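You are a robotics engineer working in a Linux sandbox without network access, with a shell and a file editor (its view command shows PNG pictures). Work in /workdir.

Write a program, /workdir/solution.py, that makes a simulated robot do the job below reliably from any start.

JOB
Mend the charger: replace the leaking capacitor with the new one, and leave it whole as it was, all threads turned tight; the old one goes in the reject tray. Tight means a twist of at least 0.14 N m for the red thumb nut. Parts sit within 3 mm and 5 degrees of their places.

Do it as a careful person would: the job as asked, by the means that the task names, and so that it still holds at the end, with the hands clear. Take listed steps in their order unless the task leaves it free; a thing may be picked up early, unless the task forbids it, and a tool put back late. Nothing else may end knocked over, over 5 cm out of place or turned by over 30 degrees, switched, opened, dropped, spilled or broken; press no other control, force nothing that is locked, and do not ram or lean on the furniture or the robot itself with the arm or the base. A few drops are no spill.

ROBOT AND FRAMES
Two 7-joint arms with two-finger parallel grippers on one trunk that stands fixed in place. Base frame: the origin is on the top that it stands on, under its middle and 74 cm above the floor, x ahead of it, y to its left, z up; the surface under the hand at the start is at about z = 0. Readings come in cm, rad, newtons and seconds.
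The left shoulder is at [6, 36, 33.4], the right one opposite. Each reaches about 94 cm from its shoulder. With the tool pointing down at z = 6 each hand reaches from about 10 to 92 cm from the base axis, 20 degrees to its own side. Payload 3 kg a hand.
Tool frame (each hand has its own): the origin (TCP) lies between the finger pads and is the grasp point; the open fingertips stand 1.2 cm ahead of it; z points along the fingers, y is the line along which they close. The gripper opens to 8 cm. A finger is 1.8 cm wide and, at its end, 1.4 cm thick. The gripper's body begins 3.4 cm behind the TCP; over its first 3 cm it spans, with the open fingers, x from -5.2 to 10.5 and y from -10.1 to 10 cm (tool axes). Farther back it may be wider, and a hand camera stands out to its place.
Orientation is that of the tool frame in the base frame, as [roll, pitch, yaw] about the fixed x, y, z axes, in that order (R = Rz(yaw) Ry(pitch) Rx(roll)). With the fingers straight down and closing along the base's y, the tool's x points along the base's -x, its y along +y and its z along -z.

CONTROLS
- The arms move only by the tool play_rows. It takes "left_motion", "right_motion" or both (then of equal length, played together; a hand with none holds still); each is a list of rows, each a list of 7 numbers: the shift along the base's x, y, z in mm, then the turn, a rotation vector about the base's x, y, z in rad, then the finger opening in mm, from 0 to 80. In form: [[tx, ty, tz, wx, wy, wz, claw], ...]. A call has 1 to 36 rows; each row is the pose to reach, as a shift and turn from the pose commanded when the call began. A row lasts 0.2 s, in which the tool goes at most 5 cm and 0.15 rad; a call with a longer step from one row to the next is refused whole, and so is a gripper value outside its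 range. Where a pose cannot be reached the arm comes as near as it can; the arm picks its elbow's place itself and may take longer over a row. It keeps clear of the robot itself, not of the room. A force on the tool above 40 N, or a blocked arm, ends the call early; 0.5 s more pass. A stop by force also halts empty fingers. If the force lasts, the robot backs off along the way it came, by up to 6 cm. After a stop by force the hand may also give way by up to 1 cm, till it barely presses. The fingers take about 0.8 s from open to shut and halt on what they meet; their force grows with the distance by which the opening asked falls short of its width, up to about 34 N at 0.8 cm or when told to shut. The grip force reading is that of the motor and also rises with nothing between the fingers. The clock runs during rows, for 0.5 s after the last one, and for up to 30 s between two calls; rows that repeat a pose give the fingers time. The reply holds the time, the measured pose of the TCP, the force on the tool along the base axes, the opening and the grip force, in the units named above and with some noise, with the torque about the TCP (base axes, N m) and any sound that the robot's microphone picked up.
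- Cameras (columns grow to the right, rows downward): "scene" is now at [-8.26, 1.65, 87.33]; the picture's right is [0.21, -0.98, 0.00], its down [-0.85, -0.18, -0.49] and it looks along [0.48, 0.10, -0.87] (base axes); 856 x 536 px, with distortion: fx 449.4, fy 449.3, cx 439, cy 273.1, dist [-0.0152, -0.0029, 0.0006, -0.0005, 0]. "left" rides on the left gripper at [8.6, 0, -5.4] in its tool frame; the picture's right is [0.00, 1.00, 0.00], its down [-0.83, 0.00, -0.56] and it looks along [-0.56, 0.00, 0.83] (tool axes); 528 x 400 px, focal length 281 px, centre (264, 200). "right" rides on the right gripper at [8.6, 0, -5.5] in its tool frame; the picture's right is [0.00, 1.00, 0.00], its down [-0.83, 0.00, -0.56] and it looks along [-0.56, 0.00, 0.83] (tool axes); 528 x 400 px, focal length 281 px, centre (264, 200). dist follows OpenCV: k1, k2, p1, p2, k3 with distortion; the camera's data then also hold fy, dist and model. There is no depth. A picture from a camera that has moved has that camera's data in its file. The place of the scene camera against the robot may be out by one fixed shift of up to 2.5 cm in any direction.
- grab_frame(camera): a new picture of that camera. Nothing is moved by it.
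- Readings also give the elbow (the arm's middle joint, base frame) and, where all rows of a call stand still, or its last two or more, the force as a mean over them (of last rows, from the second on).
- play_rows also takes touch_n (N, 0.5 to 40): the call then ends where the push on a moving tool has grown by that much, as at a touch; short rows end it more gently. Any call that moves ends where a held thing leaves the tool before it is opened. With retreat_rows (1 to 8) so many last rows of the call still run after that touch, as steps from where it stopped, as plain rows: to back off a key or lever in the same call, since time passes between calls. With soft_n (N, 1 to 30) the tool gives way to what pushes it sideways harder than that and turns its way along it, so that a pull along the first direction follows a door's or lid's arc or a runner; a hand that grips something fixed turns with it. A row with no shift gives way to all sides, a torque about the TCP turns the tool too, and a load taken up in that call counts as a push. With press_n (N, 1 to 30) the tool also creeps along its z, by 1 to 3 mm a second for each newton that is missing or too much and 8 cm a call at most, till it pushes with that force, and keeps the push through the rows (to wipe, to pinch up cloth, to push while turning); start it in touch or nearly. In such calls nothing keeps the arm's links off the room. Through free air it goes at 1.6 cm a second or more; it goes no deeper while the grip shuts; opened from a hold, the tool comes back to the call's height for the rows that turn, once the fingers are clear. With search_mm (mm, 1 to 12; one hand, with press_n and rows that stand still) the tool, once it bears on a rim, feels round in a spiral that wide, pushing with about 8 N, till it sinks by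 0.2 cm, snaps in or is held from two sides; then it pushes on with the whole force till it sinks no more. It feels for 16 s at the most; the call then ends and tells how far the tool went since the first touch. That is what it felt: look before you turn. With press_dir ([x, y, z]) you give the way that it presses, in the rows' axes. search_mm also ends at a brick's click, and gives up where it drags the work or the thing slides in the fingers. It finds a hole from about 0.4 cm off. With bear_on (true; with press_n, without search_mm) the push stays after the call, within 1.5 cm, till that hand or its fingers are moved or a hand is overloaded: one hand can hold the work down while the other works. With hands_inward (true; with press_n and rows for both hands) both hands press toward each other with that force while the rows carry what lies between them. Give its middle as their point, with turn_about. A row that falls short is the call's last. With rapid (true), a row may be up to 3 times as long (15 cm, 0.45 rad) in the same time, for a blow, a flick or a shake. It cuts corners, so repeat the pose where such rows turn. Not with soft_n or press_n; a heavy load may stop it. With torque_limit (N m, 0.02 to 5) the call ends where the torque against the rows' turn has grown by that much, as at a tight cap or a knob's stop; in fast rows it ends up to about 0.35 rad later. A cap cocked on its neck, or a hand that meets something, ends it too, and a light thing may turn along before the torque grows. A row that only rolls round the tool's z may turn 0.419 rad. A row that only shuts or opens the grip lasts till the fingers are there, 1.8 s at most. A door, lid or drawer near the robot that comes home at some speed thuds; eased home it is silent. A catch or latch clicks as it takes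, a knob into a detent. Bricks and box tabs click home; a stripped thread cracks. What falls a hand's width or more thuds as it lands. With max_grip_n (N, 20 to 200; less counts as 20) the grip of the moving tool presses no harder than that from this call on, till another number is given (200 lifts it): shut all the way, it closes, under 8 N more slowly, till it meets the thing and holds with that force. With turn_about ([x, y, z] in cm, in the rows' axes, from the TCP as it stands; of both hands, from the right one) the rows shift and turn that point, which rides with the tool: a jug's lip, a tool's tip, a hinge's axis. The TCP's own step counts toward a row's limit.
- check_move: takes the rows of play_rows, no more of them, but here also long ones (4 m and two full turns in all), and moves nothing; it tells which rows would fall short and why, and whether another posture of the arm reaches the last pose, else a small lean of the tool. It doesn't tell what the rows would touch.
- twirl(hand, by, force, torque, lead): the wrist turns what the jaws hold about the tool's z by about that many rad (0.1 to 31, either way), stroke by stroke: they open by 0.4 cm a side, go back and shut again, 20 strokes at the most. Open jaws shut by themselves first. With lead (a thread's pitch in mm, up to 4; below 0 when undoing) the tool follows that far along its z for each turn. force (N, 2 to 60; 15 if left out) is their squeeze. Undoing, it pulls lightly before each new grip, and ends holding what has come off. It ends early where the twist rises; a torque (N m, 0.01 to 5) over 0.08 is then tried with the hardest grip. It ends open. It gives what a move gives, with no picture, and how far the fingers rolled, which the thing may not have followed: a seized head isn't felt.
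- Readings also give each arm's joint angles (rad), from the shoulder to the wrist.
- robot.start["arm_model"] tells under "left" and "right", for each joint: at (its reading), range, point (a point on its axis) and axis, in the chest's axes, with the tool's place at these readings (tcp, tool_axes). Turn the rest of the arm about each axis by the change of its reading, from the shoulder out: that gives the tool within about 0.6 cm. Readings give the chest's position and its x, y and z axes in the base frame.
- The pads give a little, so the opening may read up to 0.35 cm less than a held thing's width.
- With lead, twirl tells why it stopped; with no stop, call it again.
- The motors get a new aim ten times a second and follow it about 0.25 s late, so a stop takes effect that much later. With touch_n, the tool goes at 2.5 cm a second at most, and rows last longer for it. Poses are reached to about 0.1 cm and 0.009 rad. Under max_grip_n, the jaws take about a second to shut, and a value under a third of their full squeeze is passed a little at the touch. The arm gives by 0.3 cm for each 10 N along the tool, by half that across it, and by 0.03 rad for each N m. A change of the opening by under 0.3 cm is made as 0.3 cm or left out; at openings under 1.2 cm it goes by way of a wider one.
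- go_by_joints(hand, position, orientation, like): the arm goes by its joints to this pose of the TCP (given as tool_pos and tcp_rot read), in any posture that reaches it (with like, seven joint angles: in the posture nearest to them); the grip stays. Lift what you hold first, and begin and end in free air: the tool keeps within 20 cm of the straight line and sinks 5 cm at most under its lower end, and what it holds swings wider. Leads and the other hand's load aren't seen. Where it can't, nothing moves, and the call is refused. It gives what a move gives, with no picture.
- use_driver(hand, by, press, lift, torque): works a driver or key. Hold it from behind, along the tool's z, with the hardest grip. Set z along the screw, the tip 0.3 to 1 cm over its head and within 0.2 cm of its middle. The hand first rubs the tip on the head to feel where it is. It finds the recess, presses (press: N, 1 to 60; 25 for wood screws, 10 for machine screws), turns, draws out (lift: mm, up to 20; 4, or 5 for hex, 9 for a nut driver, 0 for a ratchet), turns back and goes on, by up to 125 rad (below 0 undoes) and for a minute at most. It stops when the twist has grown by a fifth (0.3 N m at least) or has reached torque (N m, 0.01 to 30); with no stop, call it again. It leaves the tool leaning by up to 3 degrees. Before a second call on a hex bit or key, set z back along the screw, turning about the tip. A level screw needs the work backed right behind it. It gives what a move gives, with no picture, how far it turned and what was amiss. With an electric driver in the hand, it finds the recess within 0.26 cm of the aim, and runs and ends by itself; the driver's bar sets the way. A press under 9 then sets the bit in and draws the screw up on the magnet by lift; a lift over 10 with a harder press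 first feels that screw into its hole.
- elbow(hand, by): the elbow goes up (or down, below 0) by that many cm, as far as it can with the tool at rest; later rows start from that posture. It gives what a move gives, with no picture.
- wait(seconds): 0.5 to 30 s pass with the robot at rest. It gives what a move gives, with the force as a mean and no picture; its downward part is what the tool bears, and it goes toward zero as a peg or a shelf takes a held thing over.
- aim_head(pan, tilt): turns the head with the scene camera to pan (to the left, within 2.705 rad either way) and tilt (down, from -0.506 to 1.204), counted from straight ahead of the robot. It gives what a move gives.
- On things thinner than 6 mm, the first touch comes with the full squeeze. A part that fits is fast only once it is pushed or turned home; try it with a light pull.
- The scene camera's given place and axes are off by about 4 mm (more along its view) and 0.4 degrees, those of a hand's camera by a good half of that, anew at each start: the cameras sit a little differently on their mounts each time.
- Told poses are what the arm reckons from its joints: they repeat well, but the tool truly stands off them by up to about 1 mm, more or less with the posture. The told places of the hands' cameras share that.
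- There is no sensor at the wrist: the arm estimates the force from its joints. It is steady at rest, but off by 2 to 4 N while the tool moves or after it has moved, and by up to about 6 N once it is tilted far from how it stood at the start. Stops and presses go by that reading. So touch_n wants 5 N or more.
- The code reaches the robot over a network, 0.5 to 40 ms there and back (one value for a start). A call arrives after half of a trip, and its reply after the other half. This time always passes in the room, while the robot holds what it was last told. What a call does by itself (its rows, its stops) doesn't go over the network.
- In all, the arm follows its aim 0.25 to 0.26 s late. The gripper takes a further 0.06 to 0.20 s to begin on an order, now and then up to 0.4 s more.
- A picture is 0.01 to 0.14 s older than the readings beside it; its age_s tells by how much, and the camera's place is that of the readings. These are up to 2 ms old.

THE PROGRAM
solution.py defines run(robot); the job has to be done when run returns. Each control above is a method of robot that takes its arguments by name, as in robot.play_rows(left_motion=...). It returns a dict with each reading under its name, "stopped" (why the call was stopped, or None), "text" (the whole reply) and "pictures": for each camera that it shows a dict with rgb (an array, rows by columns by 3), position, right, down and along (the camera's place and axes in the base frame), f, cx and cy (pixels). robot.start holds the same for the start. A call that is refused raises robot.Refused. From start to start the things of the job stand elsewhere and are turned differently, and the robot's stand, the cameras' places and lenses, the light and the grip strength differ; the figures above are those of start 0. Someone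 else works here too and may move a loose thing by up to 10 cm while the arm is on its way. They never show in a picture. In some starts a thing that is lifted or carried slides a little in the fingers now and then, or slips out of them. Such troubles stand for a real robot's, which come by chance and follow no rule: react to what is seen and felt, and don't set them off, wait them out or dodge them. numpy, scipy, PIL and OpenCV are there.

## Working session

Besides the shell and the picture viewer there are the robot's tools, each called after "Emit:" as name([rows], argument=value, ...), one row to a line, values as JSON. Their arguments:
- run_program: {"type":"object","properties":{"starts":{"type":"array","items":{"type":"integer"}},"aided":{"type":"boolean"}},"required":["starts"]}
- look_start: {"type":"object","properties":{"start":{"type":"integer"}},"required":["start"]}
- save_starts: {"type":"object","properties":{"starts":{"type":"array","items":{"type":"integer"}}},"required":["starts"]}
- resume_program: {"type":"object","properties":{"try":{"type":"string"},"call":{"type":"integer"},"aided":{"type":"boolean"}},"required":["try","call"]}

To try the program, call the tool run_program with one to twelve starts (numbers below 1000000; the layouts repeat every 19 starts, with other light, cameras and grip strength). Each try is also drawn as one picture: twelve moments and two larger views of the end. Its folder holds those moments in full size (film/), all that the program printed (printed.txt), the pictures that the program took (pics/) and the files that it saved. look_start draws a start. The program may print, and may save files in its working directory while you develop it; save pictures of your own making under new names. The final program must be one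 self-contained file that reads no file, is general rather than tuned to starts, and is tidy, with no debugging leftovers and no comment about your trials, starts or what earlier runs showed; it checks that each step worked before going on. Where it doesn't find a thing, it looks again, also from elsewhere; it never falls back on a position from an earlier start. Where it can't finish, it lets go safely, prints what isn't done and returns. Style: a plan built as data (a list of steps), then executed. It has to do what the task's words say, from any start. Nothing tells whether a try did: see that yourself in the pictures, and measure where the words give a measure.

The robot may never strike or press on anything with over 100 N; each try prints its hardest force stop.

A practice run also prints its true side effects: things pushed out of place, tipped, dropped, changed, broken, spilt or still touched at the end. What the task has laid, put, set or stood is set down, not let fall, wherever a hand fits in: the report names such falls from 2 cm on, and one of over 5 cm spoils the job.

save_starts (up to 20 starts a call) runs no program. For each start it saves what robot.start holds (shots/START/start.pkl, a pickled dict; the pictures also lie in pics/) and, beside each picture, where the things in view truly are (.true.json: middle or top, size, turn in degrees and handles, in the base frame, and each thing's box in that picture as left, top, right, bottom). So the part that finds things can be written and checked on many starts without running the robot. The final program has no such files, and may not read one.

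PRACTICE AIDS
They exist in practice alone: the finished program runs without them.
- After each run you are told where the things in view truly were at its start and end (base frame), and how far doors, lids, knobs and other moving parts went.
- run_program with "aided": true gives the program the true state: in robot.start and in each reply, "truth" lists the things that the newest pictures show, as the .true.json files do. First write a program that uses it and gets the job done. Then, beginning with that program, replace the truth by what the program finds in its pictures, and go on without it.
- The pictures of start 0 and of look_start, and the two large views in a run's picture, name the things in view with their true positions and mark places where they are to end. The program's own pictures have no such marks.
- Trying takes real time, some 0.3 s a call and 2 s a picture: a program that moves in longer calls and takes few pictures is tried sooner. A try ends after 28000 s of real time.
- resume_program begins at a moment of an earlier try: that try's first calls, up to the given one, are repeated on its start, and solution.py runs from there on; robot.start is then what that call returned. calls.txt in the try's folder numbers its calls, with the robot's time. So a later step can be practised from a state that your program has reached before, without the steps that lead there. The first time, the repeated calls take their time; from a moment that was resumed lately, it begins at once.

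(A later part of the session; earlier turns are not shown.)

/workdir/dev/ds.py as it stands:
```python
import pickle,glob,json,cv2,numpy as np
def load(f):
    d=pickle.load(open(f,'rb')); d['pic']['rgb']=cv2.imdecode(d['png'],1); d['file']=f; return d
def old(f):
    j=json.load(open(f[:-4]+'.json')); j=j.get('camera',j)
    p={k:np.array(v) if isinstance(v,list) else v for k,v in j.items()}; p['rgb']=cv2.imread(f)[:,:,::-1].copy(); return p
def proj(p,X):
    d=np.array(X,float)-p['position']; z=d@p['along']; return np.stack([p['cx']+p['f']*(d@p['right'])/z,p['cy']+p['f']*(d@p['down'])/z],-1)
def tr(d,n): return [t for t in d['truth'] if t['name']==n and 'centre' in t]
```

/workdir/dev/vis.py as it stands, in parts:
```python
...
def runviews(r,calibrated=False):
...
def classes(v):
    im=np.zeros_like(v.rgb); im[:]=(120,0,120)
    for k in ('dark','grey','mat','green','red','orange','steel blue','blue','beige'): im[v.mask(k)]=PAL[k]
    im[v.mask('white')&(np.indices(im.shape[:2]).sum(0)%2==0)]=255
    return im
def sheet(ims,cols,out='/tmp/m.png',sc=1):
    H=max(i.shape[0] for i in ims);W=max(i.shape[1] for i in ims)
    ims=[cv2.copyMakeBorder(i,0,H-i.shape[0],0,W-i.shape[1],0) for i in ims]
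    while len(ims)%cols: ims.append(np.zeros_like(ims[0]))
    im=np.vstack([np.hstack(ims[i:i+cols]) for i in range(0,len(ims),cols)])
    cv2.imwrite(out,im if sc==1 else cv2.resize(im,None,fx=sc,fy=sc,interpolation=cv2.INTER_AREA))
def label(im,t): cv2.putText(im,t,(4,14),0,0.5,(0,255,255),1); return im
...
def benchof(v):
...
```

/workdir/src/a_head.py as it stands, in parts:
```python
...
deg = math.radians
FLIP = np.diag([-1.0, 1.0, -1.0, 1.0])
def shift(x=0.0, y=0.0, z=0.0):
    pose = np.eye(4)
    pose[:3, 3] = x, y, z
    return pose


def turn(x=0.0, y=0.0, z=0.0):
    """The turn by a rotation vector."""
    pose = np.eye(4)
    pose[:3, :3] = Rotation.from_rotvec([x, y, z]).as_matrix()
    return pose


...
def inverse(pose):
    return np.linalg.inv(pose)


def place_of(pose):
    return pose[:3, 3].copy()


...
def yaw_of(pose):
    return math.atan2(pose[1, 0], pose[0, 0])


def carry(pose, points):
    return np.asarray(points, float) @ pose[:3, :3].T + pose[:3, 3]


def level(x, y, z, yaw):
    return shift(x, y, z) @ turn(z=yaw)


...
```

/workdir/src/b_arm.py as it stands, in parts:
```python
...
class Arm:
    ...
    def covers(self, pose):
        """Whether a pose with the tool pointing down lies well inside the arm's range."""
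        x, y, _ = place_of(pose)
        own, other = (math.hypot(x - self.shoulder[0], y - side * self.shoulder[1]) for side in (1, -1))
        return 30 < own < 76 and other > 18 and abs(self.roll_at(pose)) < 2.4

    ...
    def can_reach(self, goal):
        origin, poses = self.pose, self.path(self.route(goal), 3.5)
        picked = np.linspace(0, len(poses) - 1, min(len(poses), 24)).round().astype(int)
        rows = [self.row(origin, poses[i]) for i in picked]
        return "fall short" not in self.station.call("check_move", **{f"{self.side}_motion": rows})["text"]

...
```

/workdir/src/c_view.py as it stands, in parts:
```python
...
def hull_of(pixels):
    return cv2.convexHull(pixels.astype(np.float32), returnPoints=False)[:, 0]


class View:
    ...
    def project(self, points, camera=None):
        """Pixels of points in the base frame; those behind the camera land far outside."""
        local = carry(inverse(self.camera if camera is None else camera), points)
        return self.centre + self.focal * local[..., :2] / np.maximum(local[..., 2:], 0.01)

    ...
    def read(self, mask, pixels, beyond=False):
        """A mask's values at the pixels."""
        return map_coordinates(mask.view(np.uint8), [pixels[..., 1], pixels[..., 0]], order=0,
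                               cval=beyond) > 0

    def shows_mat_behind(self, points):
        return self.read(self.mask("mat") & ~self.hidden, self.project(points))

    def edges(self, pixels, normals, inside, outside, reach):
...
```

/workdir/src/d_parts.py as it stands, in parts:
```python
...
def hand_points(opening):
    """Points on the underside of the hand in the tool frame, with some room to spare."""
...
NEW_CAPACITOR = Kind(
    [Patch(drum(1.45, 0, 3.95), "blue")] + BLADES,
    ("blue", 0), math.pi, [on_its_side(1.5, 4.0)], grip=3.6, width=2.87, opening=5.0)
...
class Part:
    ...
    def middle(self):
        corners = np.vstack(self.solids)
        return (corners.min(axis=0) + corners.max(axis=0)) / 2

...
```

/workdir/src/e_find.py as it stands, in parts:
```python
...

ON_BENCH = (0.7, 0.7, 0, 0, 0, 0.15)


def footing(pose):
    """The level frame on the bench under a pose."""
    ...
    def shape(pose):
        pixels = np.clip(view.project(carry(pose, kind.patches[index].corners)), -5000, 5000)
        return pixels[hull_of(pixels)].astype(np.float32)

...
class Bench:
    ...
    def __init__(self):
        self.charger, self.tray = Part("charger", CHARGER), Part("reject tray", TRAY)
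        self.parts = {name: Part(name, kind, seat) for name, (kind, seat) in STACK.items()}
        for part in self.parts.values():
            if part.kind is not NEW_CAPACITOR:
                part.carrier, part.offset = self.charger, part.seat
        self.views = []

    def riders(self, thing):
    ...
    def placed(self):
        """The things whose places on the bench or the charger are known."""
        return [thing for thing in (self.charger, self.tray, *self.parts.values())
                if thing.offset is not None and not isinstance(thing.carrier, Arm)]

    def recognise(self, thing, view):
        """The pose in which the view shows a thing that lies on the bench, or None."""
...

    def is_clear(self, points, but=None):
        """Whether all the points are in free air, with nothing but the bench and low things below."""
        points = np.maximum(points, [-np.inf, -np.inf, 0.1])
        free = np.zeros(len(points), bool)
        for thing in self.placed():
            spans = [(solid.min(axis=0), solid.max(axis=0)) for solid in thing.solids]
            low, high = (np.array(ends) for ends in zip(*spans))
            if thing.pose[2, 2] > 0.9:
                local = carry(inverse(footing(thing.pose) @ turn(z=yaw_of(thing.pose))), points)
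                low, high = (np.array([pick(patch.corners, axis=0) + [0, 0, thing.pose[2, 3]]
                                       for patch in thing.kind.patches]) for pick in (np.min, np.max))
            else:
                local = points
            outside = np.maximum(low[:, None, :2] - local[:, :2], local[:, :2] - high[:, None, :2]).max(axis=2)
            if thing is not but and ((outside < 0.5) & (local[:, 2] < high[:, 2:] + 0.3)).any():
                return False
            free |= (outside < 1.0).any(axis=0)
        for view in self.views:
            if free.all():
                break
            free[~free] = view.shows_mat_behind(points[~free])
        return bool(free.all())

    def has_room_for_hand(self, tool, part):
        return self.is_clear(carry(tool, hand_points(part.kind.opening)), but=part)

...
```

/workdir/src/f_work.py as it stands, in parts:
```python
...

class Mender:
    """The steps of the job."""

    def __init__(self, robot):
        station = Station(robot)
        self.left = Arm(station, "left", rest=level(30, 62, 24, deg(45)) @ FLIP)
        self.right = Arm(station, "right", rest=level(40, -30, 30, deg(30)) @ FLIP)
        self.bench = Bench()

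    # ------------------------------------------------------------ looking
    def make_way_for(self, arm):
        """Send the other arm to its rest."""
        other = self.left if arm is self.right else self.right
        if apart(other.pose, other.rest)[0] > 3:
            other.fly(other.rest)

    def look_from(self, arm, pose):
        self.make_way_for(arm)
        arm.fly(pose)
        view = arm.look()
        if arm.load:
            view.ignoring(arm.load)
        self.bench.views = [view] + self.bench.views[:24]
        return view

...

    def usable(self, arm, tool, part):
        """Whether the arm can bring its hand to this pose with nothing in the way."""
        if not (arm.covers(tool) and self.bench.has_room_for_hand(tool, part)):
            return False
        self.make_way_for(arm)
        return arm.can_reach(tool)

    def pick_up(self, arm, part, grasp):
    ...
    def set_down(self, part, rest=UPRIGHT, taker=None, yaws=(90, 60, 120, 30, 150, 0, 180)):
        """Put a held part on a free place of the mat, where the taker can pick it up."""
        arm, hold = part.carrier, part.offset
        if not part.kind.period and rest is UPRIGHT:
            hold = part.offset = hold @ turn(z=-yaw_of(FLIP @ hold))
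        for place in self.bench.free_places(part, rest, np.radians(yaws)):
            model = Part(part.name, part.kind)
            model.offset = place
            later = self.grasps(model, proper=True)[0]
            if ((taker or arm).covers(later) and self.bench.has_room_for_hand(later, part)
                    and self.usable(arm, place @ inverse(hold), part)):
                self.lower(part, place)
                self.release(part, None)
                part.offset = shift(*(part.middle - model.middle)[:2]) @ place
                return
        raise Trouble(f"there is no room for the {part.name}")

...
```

View /workdir/start0/pics/000_scene.png

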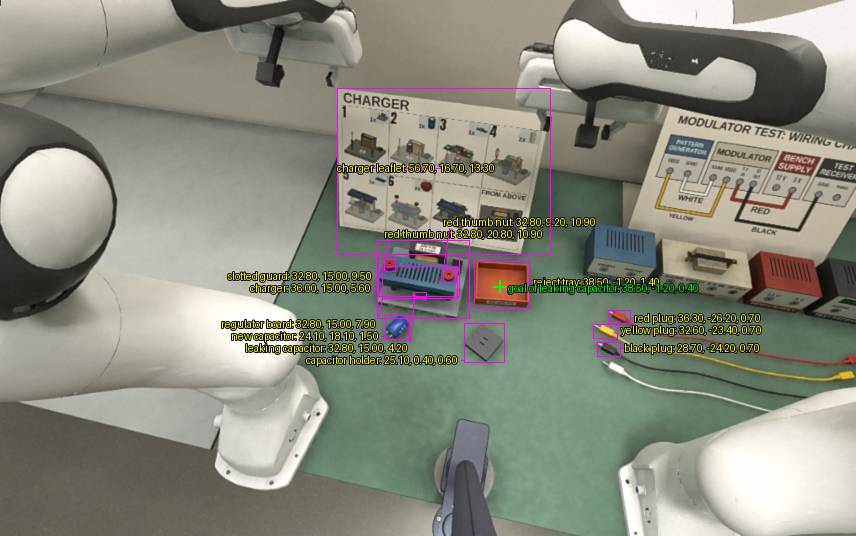

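```bash
cd /workdir && cat > /tmp/t1.py <<'EOF'
exec(open('/workdir/dev/vis.py').read())
vs=runviews('runs/019_start2',True)
print(len(vs),[v.d['tag'].split('/')[1:3] for v in vs][-4:])
b=benchof(vs[-1]); b.views=[v for v in vs if 'look_from' in v.d['tag']][::-1]
print(len(b.views))
part=b.parts['old capacitor']; tray=b.tray
tray.offset=level(41.81,-3.21,0,deg(96.7))
part.offset = part.offset @ turn(z=-yaw_of(FLIP @ part.offset))
for yaw in np.arange(4)*math.pi/2+yaw_of(tray.pose):
    target = level(*place_of(tray.pose)[:2], 1.15, yaw) @ shift(-1.5) @ turn(y=deg(25))
    tool=target@inverse(part.offset)
    P=carry(tool,hand_points(5))
    bad=[p for p in P if not b.is_clear(p[None],but=part)]
    print(round(math.degrees(yaw)),place_of(tool),len(bad),np.array(bad)[:12].round(1).tolist())
ims=[]
for v in vs[:4]+[vs[-1]]:
    ims+= [v.rgb[:,:,::-1].copy()]
ims.append(classes(vs[-1]))
sheet(ims,3)
EOF
python3 /tmp/t1.py
```

```text
25 [['close_view', 'find'], ['g', 'lower'], ['close_view', 'find'], ['close_view', 'find']]
19
97 [41.83 -3.21  4.41] 32 [[44.3, -2.3, 2.8], [45.2, -2.2, 2.8], [46.1, -2.0, 3.0], [48.5, -0.4, 5.9], [48.7, -1.5, 6.4], [48.8, -2.5, 6.9], [39.3, -2.9, 2.8], [38.3, -3.1, 2.8], [37.4, -3.1, 3.0], [51.9, 1.5, 6.1], [50.8, 1.3, 6.1], [49.6, 1.2, 6.1]]
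187 [41.81 -3.19  4.41] 25 [[40.9, -0.8, 2.8], [40.8, 0.2, 2.8], [40.6, 1.1, 3.0], [41.5, -5.7, 2.8], [41.7, -6.7, 2.8], [41.7, -7.6, 3.0], [47.2, -0.7, 12.0], [47.3, -1.7, 12.0], [47.4, -2.5, 12.0], [47.5, -3.4, 12.0], [47.7, -4.4, 12.0], [48.2, -0.5, 12.5]]
277 [41.79 -3.21  4.41] 36 [[39.4, -4.1, 2.8], [38.4, -4.2, 2.8], [37.5, -4.4, 3.0], [44.3, -3.5, 2.8], [45.3, -3.4, 2.8], [46.2, -3.3, 3.0], [49.0, -4.4, 5.9], [48.9, -3.3, 6.4], [48.7, -2.2, 6.9], [48.0, -5.9, 6.1], [49.2, -5.8, 6.1], [50.4, -5.7, 6.1]]
367 [41.81 -3.23  4.41] 13 [[42.7, -5.7, 2.8], [42.8, -6.6, 2.8], [43.0, -7.5, 3.0], [42.1, -0.7, 2.8], [42.0, 0.3, 2.8], [41.9, 1.2, 3.0], [48.8, -4.4, 5.8], [48.7, -3.4, 5.8], [48.6, -2.4, 5.7], [48.5, -1.4, 5.7], [48.3, -0.4, 5.7], [47.9, -4.5, 6.2]]
```

View /tmp/m.png

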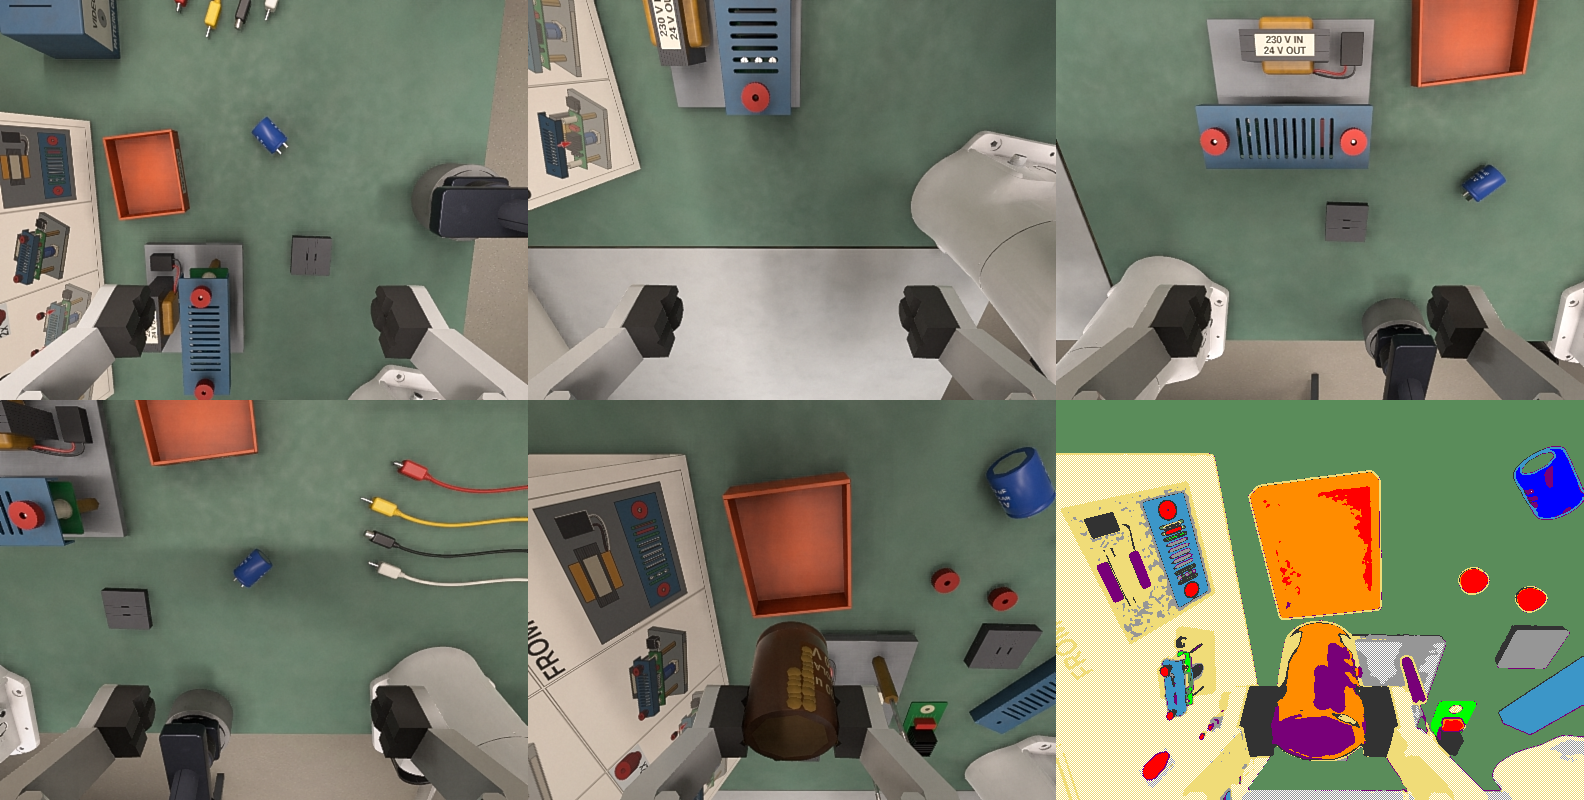

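```bash
cd /workdir && ls shots | head -30; python3 - <<'EOF'
import json,glob
for s in range(19):
    T={}
    for f in glob.glob(f'shots/{s}/pics/*.true.json')+glob.glob(f'shots/{s}/*.true.json'):
        j=json.load(open(f)); j=j if isinstance(j,list) else j.get('things',j)
        for t in j:
            if 'centre' in t: T[t['name']]=t
    g=lambda n:(T[n]['centre'][:2],T[n].get('yaw')) if n in T else None
    print(s,*[n[:6]+str(g(n)).replace(' ','') for n in ('charger','reject tray','charger leaflet','capacitor holder','new capacitor')])
print(T['charger leaflet'],T['reject tray'])
EOF
```

```text
0
1
10
11
12
13
14
15
16
17
18
2
3
4
5
6
7
8
9
0 charge([36.0,15.0],-90.0) reject([38.5,-1.2],-83.0) charge([56.7,16.7],-89.0) capaci([25.1,0.4],-119.0) new ca([24.1,18.1],151.0)
1 charge([26.0,15.0],-90.0) reject([34.2,-1.0],-91.0) charge([51.0,14.0],-89.0) capaci([17.8,-5.0],-72.0) new ca([12.3,9.3],173.0)
2 charge([36.0,15.0],-90.0) reject([41.8,-3.3],-83.0) charge([59.4,10.4],-90.0) capaciNone new ca([25.0,-8.4],135.0)
3 charge([26.0,15.0],-90.0) reject([32.5,-3.2],-87.0) charge([52.4,20.7],-88.0) capaciNone new ca([12.1,14.3],-30.0)
4 chargeNone reject([29.2,-1.9],-106.0) charge([49.5,22.4],-80.0) capaciNone new ca([15.2,-2.1],16.0)
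5 charge([26.0,15.0],-90.0) reject([29.3,-5.5],-96.0) charge([49.1,6.4],-81.0) capaciNone new ca([12.5,-9.7],101.0)
6 charge([31.0,15.0],-90.0) reject([33.1,-2.4],-103.0) charge([51.6,6.3],-90.0) capaci([15.5,2.7],-126.0) new ca([26.6,30.3],42.0)
7 charge([36.0,15.0],-90.0) reject([40.2,-3.4],-91.0) charge([59.1,11.2],-85.0) capaci([30.5,0.4],-102.0) new ca([18.4,9.8],77.0)
8 charge([31.0,20.0],-90.0) reject([32.8,2.9],-85.0) charge([53.2,13.8],-98.0) capaciNone new ca([11.7,13.9],-145.0)
9 charge([36.0,25.0],-90.0) reject([39.5,6.7],-108.0) charge([61.2,26.4],-93.0) capaci([28.5,4.9],-78.0) new ca([20.3,21.4],86.0)
10 charge([31.0,15.0],-90.0) reject([34.0,-5.5],-94.0) charge([54.3,11.9],-95.0) capaciNone new ca([17.9,13.3],37.0)
11 charge([36.0,15.0],-90.0) reject([38.2,-5.0],-94.0) charge([58.7,7.9],-91.0) capaciNone new ca([11.5,0.7],174.0)
12 charge([36.0,20.0],-90.0) reject([43.1,-0.6],-85.0) charge([61.9,18.5],-86.0) capaciNone new ca([23.8,24.5],-41.0)
13 charge([31.0,25.0],-90.0) reject([32.1,5.7],-93.0) charge([54.2,20.5],-100.0) capaciNone new ca([36.6,43.4],-31.0)
14 charge([36.0,15.0],-90.0) reject([39.7,-8.2],-68.0) charge([57.8,15.7],-89.0) capaci([28.4,0.1],-88.0) new ca([17.6,-0.6],77.0)
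15 charge([36.0,15.0],-90.0) reject([39.6,-2.8],-90.0) charge([59.5,20.5],-83.0) capaciNone new ca([22.9,23.0],166.0)
16 charge([26.0,20.0],-90.0) reject([27.9,-0.5],-94.0) charge([46.4,26.0],-87.0) capaciNone new ca([11.3,17.3],-106.0)
17 charge([36.0,15.0],-90.0) reject([39.2,-6.0],-79.0) charge([60.6,20.9],-97.0) capaciNone new ca([24.1,-9.1],48.0)
18 charge([36.0,20.0],-90.0) reject([38.5,1.6],-85.0) charge([58.0,10.7],-82.0) capaciNone new ca([28.3,-4.9],101.0)
{'name': 'charger leaflet', 'centre': [58.0, 10.7, 13.3], 'size': [42.0, 19.3, 26.5], 'yaw': -82.0, 'tilt': 0, 'foot_top_z': [0.0, 26.5], 'box': [0, 79, 242, 385]} {'name': 'reject tray', 'centre': [38.5, 1.6, 1.4], 'size': [11.0, 9.0, 2.8], 'yaw': -85.0, 'tilt': 0, 'foot_top_z': [0.0, 2.8], 'box': [0, 24, 13, 51]}
```

```bash
cd /workdir && cat > dev/park.py <<'EOF'
exec(open('/workdir/dev/vis.py').read())
import time
S=pickle.load(open('/workdir/runs/019_start2/s00.pkl','rb'))
class Rb:
    start={'arm_model':S['arm_model'],'chest position':[0,0,33.4],'left_finger_gap':8,'right_finger_gap':8}
def mender(r,n=11):
    vs=runviews(r)[:n]; m=Mender(Rb); b=m.bench; b.views=vs[::-1]
    for t in (b.charger,b.tray,b.parts['new capacitor']):
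        for v in vs:
            if t.offset is None: t.offset=b.recognise(t,v)
    return m,vs
def topmap(m,z=0.0,sc=6):
    xs,ys=np.meshgrid(np.arange(60,0,-1/sc),np.arange(55,-35,-1/sc),indexing='ij'); P=np.stack([xs,ys,0*xs+z],-1).reshape(-1,3)
    im=np.zeros((len(P),3),np.uint8); free=np.zeros(len(P),bool); got=np.zeros(len(P),bool)
    for v in m.bench.views[::-1]:
        px=v.project(P); ok=~v.read(v.hidden,px,True)&~got; q=px[ok].round().astype(int); im[ok]=v.rgb[q[:,1].clip(0,399),q[:,0].clip(0,527),::-1]; got|=ok
        free|=v.shows_mat_behind(P)
    im[~free]=im[~free]//2+np.array([0,0,90],np.uint8); im=im.reshape(*xs.shape,3).copy()
    for t in m.bench.placed():
        for s in t.solids:
            q=np.c_[(55-s[:,1])*sc,(60-s[:,0])*sc].astype(np.float32); cv2.polylines(im,[cv2.convexHull(q).astype(np.int32)],True,(255,255,0),1)
    return im
if __name__=='__main__':
  ims=[]
  for r in sorted(glob.glob('runs/018*'))+sorted(glob.glob('runs/019*')):
    m,vs=mender(r); b=m.bench; out=[]
    m.usable=lambda arm,tool,part:arm.covers(tool) and b.has_room_for_hand(tool,part)
    m.lower=lambda p,t:setattr(p,'tgt',t)
    m.release=lambda p,c:(setattr(p,'carrier',None),setattr(p,'offset',p.tgt))
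    t0=time.time()
    for n in ('first nut','second nut','guard','first sleeve','second sleeve','board'):
        p=b.parts[n]; p.carrier=m.right; p.offset=FLIP@shift(z=-p.kind.grip)
        try: m.set_down(p); out.append((*place_of(p.pose)[:2].round().astype(int).tolist(),round(math.degrees(yaw_of(p.pose)))))
        except Trouble as e: out.append('NONE')
    print(r,out,'%.1fs'%(time.time()-t0)); ims.append(label(topmap(m,sc=5),r))
  sheet(ims,4)
EOF
python3 dev/park.py
```

```text
runs/018_start10 [(18, 4, 90), (34, 34, 90), 'NONE', (12, 18, 60), 'NONE', (26, 34, 90)] 11.1s
runs/018_start13 [(22, 10, 90), (16, 8, 90), (18, -4, 90), (34, -4, 90), 'NONE', 'NONE'] 8.6s
runs/018_start16 [(18, 0, 90), (16, -6, 90), 'NONE', (30, -10, 90), 'NONE', 'NONE'] 11.9s
runs/018_start17 [(18, 10, 90), (28, -2, 60), (18, 22, 90), (22, -2, 90), (16, -6, 90), (28, 34, 90)] 2.2s
runs/018_start3 [(18, -2, 90), (18, -8, 90), (28, 34, 90), 'NONE', 'NONE', 'NONE'] 13.6s
runs/018_start6 [(22, -2, 90), (14, 10, 90), (22, -10, 150), (14, 16, 90), (34, 32, 90), 'NONE'] 5.1s
runs/018_start7 [(18, 0, 90), (24, -4, 90), (12, 18, 60), (18, -6, 90), (30, -6, 90), (24, 26, 90)] 1.6s
runs/019_start0 [(18, 6, 90), (18, -4, 90), (14, 18, 90), (24, -8, 90), (30, -8, 90), (26, 34, 90)] 2.4s
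runs/019_start16 [(18, 0, 90), (16, -6, 90), 'NONE', (22, -10, 90), (28, -10, 90), 'NONE'] 7.9s
runs/019_start2 [(22, 2, 90), (28, 2, 90), (18, 22, 90), (18, -4, 90), (18, -8, 90), (28, 34, 90)] 2.1s
```

View /tmp/m.png

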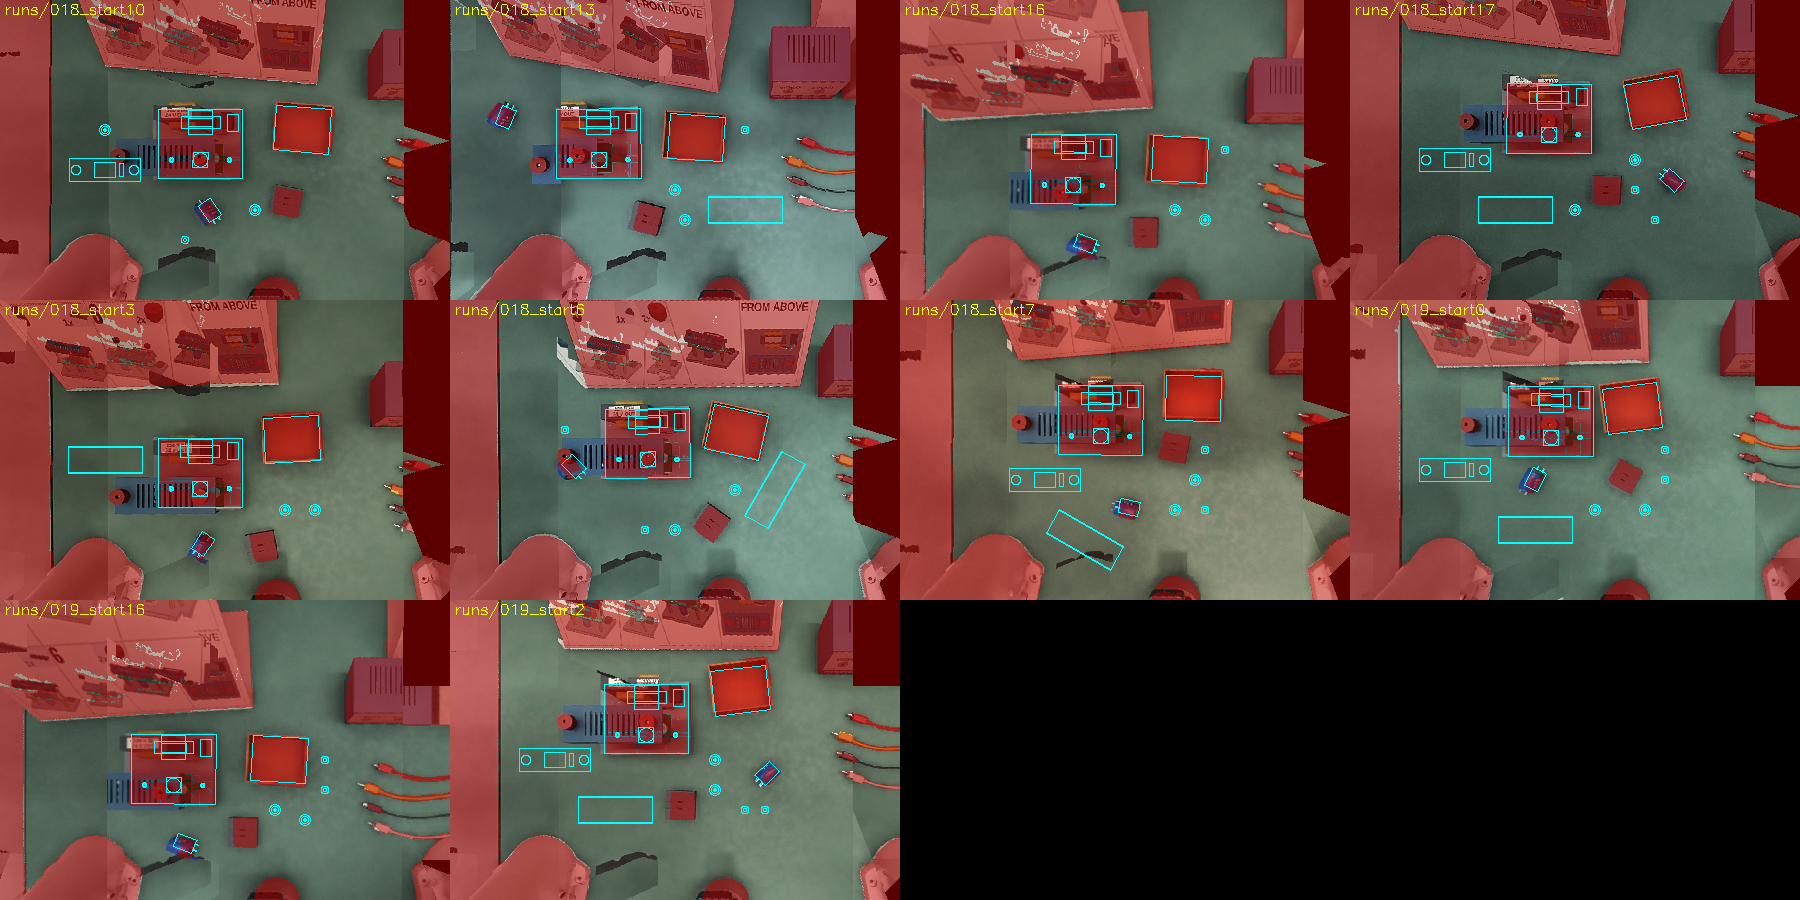

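```bash
cd /workdir && python3 - <<'EOF'
import re
p='src/e_find.py'; s=open(p).read()
s=s.replace('''ON_BENCH = (0.7, 0.7, 0, 0, 0, 0.15)
''','''ON_BENCH = (0.7, 0.7, 0, 0, 0, 0.15)
CELL, CORNER = 0.5, np.array([-4.0, -40.0])
GRID = CORNER + CELL * np.dstack(np.meshgrid(np.arange(140), np.arange(210), indexing="ij"))
''')
s=s.replace('''        self.views = []
''','''        self.heights = np.full(GRID.shape[:2], np.inf, np.float32)
''')
i=s.index('    def is_clear(')
s=s[:i]+'''    def note(self, view):
        """Lower the height map wherever the view shows free air with the mat behind it."""
        for z in (0, 1, 2, 3, 4, 5, 7, 10):
            free = view.shows_mat_behind(np.dstack([GRID, np.full(GRID.shape[:2], z)]))
            self.heights[free] = np.minimum(self.heights[free], z)

    def relief(self, *without):
        """The height map, with the known things drawn in at their present places."""
        def plan_of(solid, margin):
            mask = np.zeros(GRID.shape[:2], np.uint8)
            cells = ((solid[hull_of(solid[:, :2]), :2] - CORNER) / CELL).round().astype(np.int32)
            cv2.fillConvexPoly(mask, cells[:, ::-1].copy(), 1)
            return cv2.dilate(mask, np.ones((3, 3), np.uint8), iterations=margin) > 0

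        heights = cv2.dilate(self.heights, np.ones((3, 3), np.uint8))
        solids = [(thing, solid) for thing in self.placed() for solid in thing.solids]
        for _, solid in solids:
            heights[plan_of(solid, 3)] = 0
        for thing, solid in solids:
            if thing not in without:
                heights = np.maximum(heights, plan_of(solid, 1) * (solid[:, 2].max() + 0.2))
        return heights

    def free_places(self, part, rest, yaws):
        """Poses on the bare mat for a part, the handiest first."""
        corners = carry(rest, np.vstack([patch.corners for patch in part.kind.patches]))
        x, y = np.abs(corners[:, :2]).max(axis=0) + 1.5
        area = np.array([(a, b, 0) for a in np.linspace(-x, x, int(3 * x)) for b in np.linspace(-y, y, int(3 * y))])
        relief = self.relief(part)
        for other in self.placed():
            if other.kind is NEW_CAPACITOR and other is not part:
                relief[np.linalg.norm(GRID - other.middle[:2], axis=2) < 4.5] = np.inf
        for base in ((0, 0), (6, 36), (6, -36)):
            relief[np.linalg.norm(GRID - base, axis=2) < 14] = np.inf
        near = carry(self.charger.pose, HANDY[part.kind.period > 0])
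        spots = sorted(itertools.product(range(12, 50), range(-24, 50), yaws),
                       key=lambda spot: math.dist(spot[:2], near[:2]) + 6 * abs(spot[2] - yaws[0]))
        places = (level(a, b, 0, yaw) for a, b, yaw in spots)
        return (place @ rest for place in places if is_above(relief, carry(place, area)))


def is_above(relief, points):
    """Whether all the points lie clear of a height map."""
    cells = ((points[:, :2] - CORNER) / CELL).round().astype(int)
    if (cells < 0).any() or (cells >= relief.shape).any():
        return False
    return bool((relief[tuple(cells.T)] <= np.maximum(points[:, 2], 0)).all())
'''
s=s.replace("GRID = CORNER","HANDY = ((-14, 6, 0), (-14, 6, 0))\nGRID = CORNER")
open(p,'w').write(s)

p='src/c_view.py'; s=open(p).read()
s=s.replace('''        return self.read(self.mask("mat") & ~self.hidden, self.project(points))
''','''        bare = cv2.erode((self.mask("mat") & ~self.hidden).view(np.uint8), np.ones((5, 5), np.uint8))
        return self.read(bare, self.project(points))
''')
open(p,'w').write(s)

p='src/f_work.py'; s=open(p).read()
s=s.replace("        self.bench.views = [view] + self.bench.views[:24]\n","        self.bench.note(view)\n")
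s=s.replace('''    def usable(self, arm, tool, part):
        """Whether the arm can bring its hand to this pose with nothing in the way."""
        if not (arm.covers(tool) and self.bench.has_room_for_hand(tool, part)):
            return False
        self.make_way_for(arm)
        return arm.can_reach(tool)
''','''    def usable(self, arm, tool, part, relief):
        """Whether the arm can bring its hand to this pose with nothing in the way."""
        if not has_room(arm, tool, part, relief):
            return False
        self.make_way_for(arm)
        return arm.can_reach(tool)
''')
s=s.replace('''class Mender:
''','''def has_room(arm, tool, part, relief):
    return arm.covers(tool) and is_above(relief, carry(tool, hand_points(part.kind.opening)))


class Mender:
''')
s=s.replace('''        arm, hold = part.carrier, part.offset
''','''        arm, hold, relief = part.carrier, part.offset, self.bench.relief()
''')
s=s.replace('''            if ((taker or arm).covers(later) and self.bench.has_room_for_hand(later, part)
                    and self.usable(arm, place @ inverse(hold), part)):''','''            if has_room(taker or arm, later, part, relief) and self.usable(arm, place @ inverse(hold), part, relief):''')
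open(p,'w').write(s)

p='dev/park.py'; s=open(p).read()
s=s.replace("b.views=vs[::-1]","[b.note(v) for v in vs]")
s=s.replace("m.usable=lambda arm,tool,part:arm.covers(tool) and b.has_room_for_hand(tool,part)","m.usable=has_room")
i=s.index('def topmap'); j=s.index("if __name__")
s=s[:i]+'''def topmap(m,sc=3):
    h=m.bench.relief(); im=cv2.applyColorMap((np.minimum(h,12)*21).astype(np.uint8),cv2.COLORMAP_JET)
    return cv2.resize(im[::-1,::-1],None,fx=sc,fy=sc,interpolation=cv2.INTER_NEAREST)
'''+s[j:]
s=s.replace("topmap(m,sc=5)","topmap(m,sc=2)")
open(p,'w').write(s)
EOF
python3 dev/park.py
```

```text
runs/018_start10 [(22, -9, 90), (12, 19, 90), (34, 34, 90), (21, 4, 90), (17, -8, 90), (25, 34, 90)] 1.5s
runs/018_start13 [(22, 10, 90), (22, 5, 90), 'NONE', (17, 9, 90), (17, 5, 90), 'NONE'] 1.7s
runs/018_start16 [(17, 0, 90), (17, -5, 90), 'NONE', (30, -10, 90), (47, -2, 90), 'NONE'] 2.4s
runs/018_start17 [(28, -1, 90), (19, -3, 90), (18, 16, 60), (30, -5, 90), (17, -7, 90), (27, 33, 90)] 1.0s
runs/018_start3 [(18, -2, 90), (16, -7, 90), (28, 34, 90), (23, -1, 90), (22, -5, 90), (49, -10, 90)] 1.2s
runs/018_start6 [(22, -3, 90), (17, -6, 90), (13, 14, 150), (22, -7, 90), (34, 33, 90), 'NONE'] 1.9s
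runs/018_start7 [(24, -4, 90), (29, -7, 90), (18, -7, 90), (25, -10, 90), (36, -12, 90), (24, 26, 90)] 0.8s
runs/019_start0 [(26, -7, 90), (20, -6, 90), (16, 11, 120), (17, -2, 90), (22, -10, 90), (40, -14, 0)] 0.9s
runs/019_start16 [(17, 0, 90), (17, -5, 90), 'NONE', (20, -9, 90), (26, -10, 90), 'NONE'] 1.8s
runs/019_start2 [(27, 2, 90), (22, -1, 90), (24, 27, 90), (29, -2, 90), (32, 2, 90), (12, 18, 0)] 1.0s
```

View /tmp/m.png

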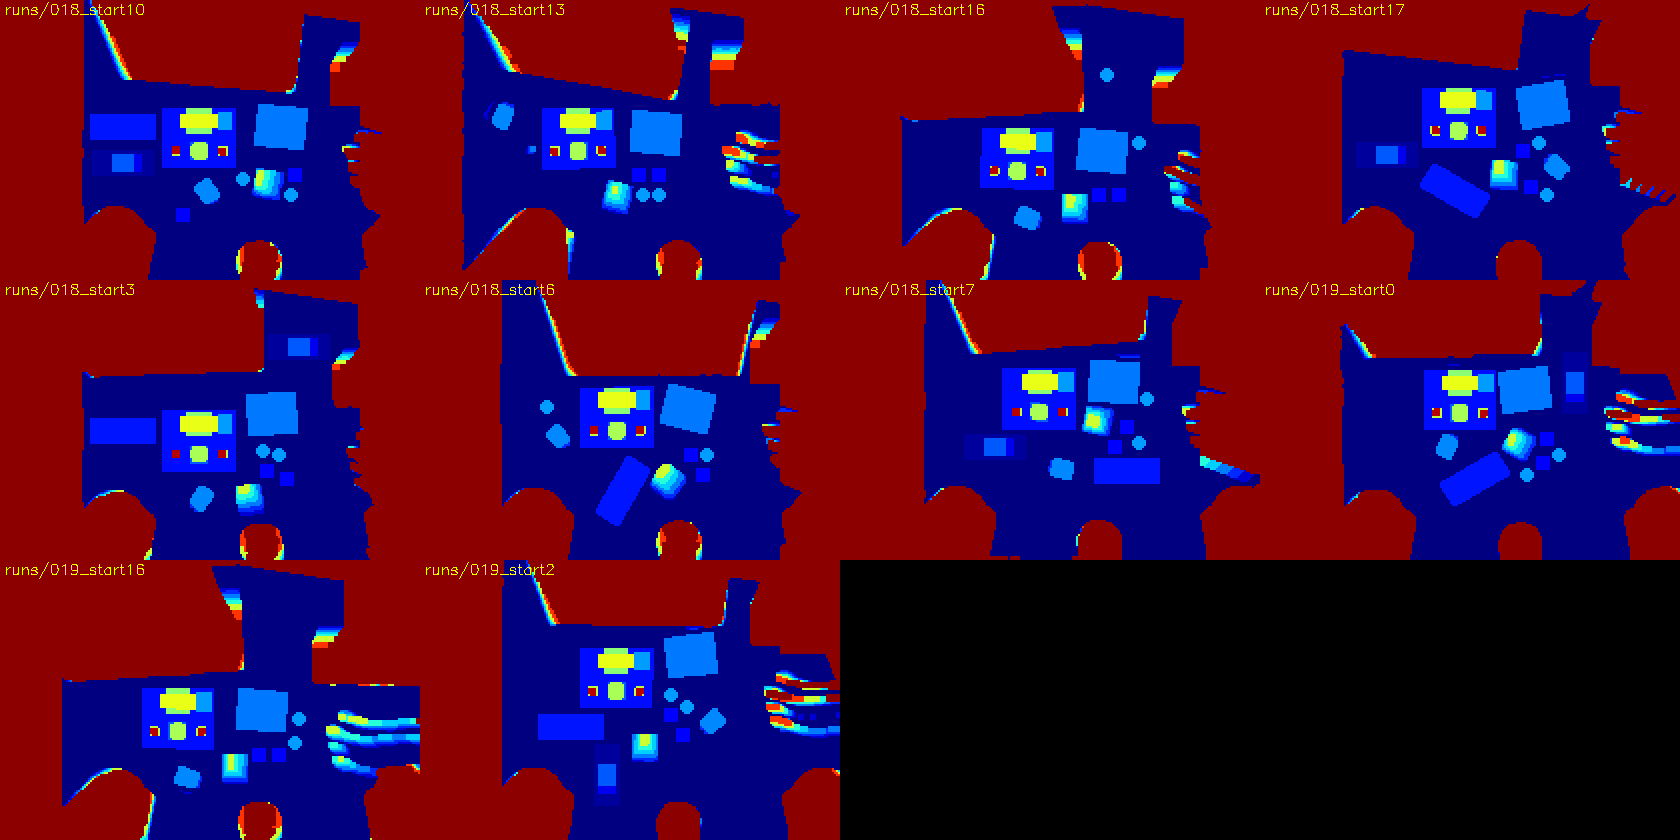

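```bash
cd /workdir && python3 - <<'EOF'
p='src/e_find.py'; s=open(p).read()
s=s.replace('''        """The height map, with the known things drawn in at their present places."""''','''        """The height map, with the known things drawn in at their present places.

        Views from above cannot bound the height of narrow things such as leads; they count as low.
        """''')
s=s.replace('''        heights = cv2.dilate(self.heights, np.ones((3, 3), np.uint8))
''','''        wide = cv2.morphologyEx(self.heights, cv2.MORPH_OPEN, np.ones((15, 15), np.uint8))
        heights = cv2.dilate(np.maximum(wide, np.minimum(self.heights, 2.5)), np.ones((3, 3), np.uint8))
''')
s=s.replace("HANDY = ((-14, 6, 0), (-14, 6, 0))","HANDY = ((-24, -2, 0), (12, 6, 0))")
s=s.replace("np.inf, np.float32","30.0, np.float32")
open(p,'w').write(s)
p='src/b_arm.py'; s=open(p).read()
s=s.replace("30 < own < 76","30 < own < 79")
open(p,'w').write(s)
EOF
python3 dev/park.py
```

```text
runs/018_start10 [(23, -9, 90), (12, 19, 90), (34, 34, 90), (26, -13, 90), (17, -8, 90), (24, 33, 90)] 0.8s
runs/018_start13 [(28, -3, 90), (34, -4, 90), (19, 2, 90), (29, -7, 90), (24, -9, 90), 'NONE'] 1.3s
runs/018_start16 [(25, -10, 90), (19, -8, 90), 'NONE', (19, -1, 90), (30, -10, 90), (24, 40, 90)] 1.0s
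runs/018_start17 [(28, -2, 90), (19, -3, 90), (24, 27, 90), (31, -10, 90), (17, -8, 90), (32, 35, 90)] 0.7s
runs/018_start3 [(24, -11, 90), (22, -6, 90), (28, 34, 90), (29, -12, 90), (23, -2, 90), (49, -10, 90)] 0.9s
runs/018_start6 [(30, -11, 90), (24, -9, 90), (36, 34, 90), (23, -5, 90), (24, -1, 90), (15, 18, 0)] 0.6s
runs/018_start7 [(32, -11, 90), (38, -13, 90), (24, 27, 90), (31, -7, 90), (27, -10, 90), (32, 34, 90)] 0.3s
runs/019_start0 [(34, -11, 90), (40, -11, 90), (24, 32, 90), (30, -8, 90), (34, -15, 90), (32, 34, 90)] 0.3s
runs/019_start16 [(25, -10, 90), (19, -8, 90), 'NONE', (19, -4, 90), (19, 0, 90), (24, 40, 90)] 1.1s
runs/019_start2 [(34, -11, 90), (39, -14, 90), (24, 28, 90), (33, -7, 90), (33, -3, 90), (32, 35, 90)] 0.3s
```

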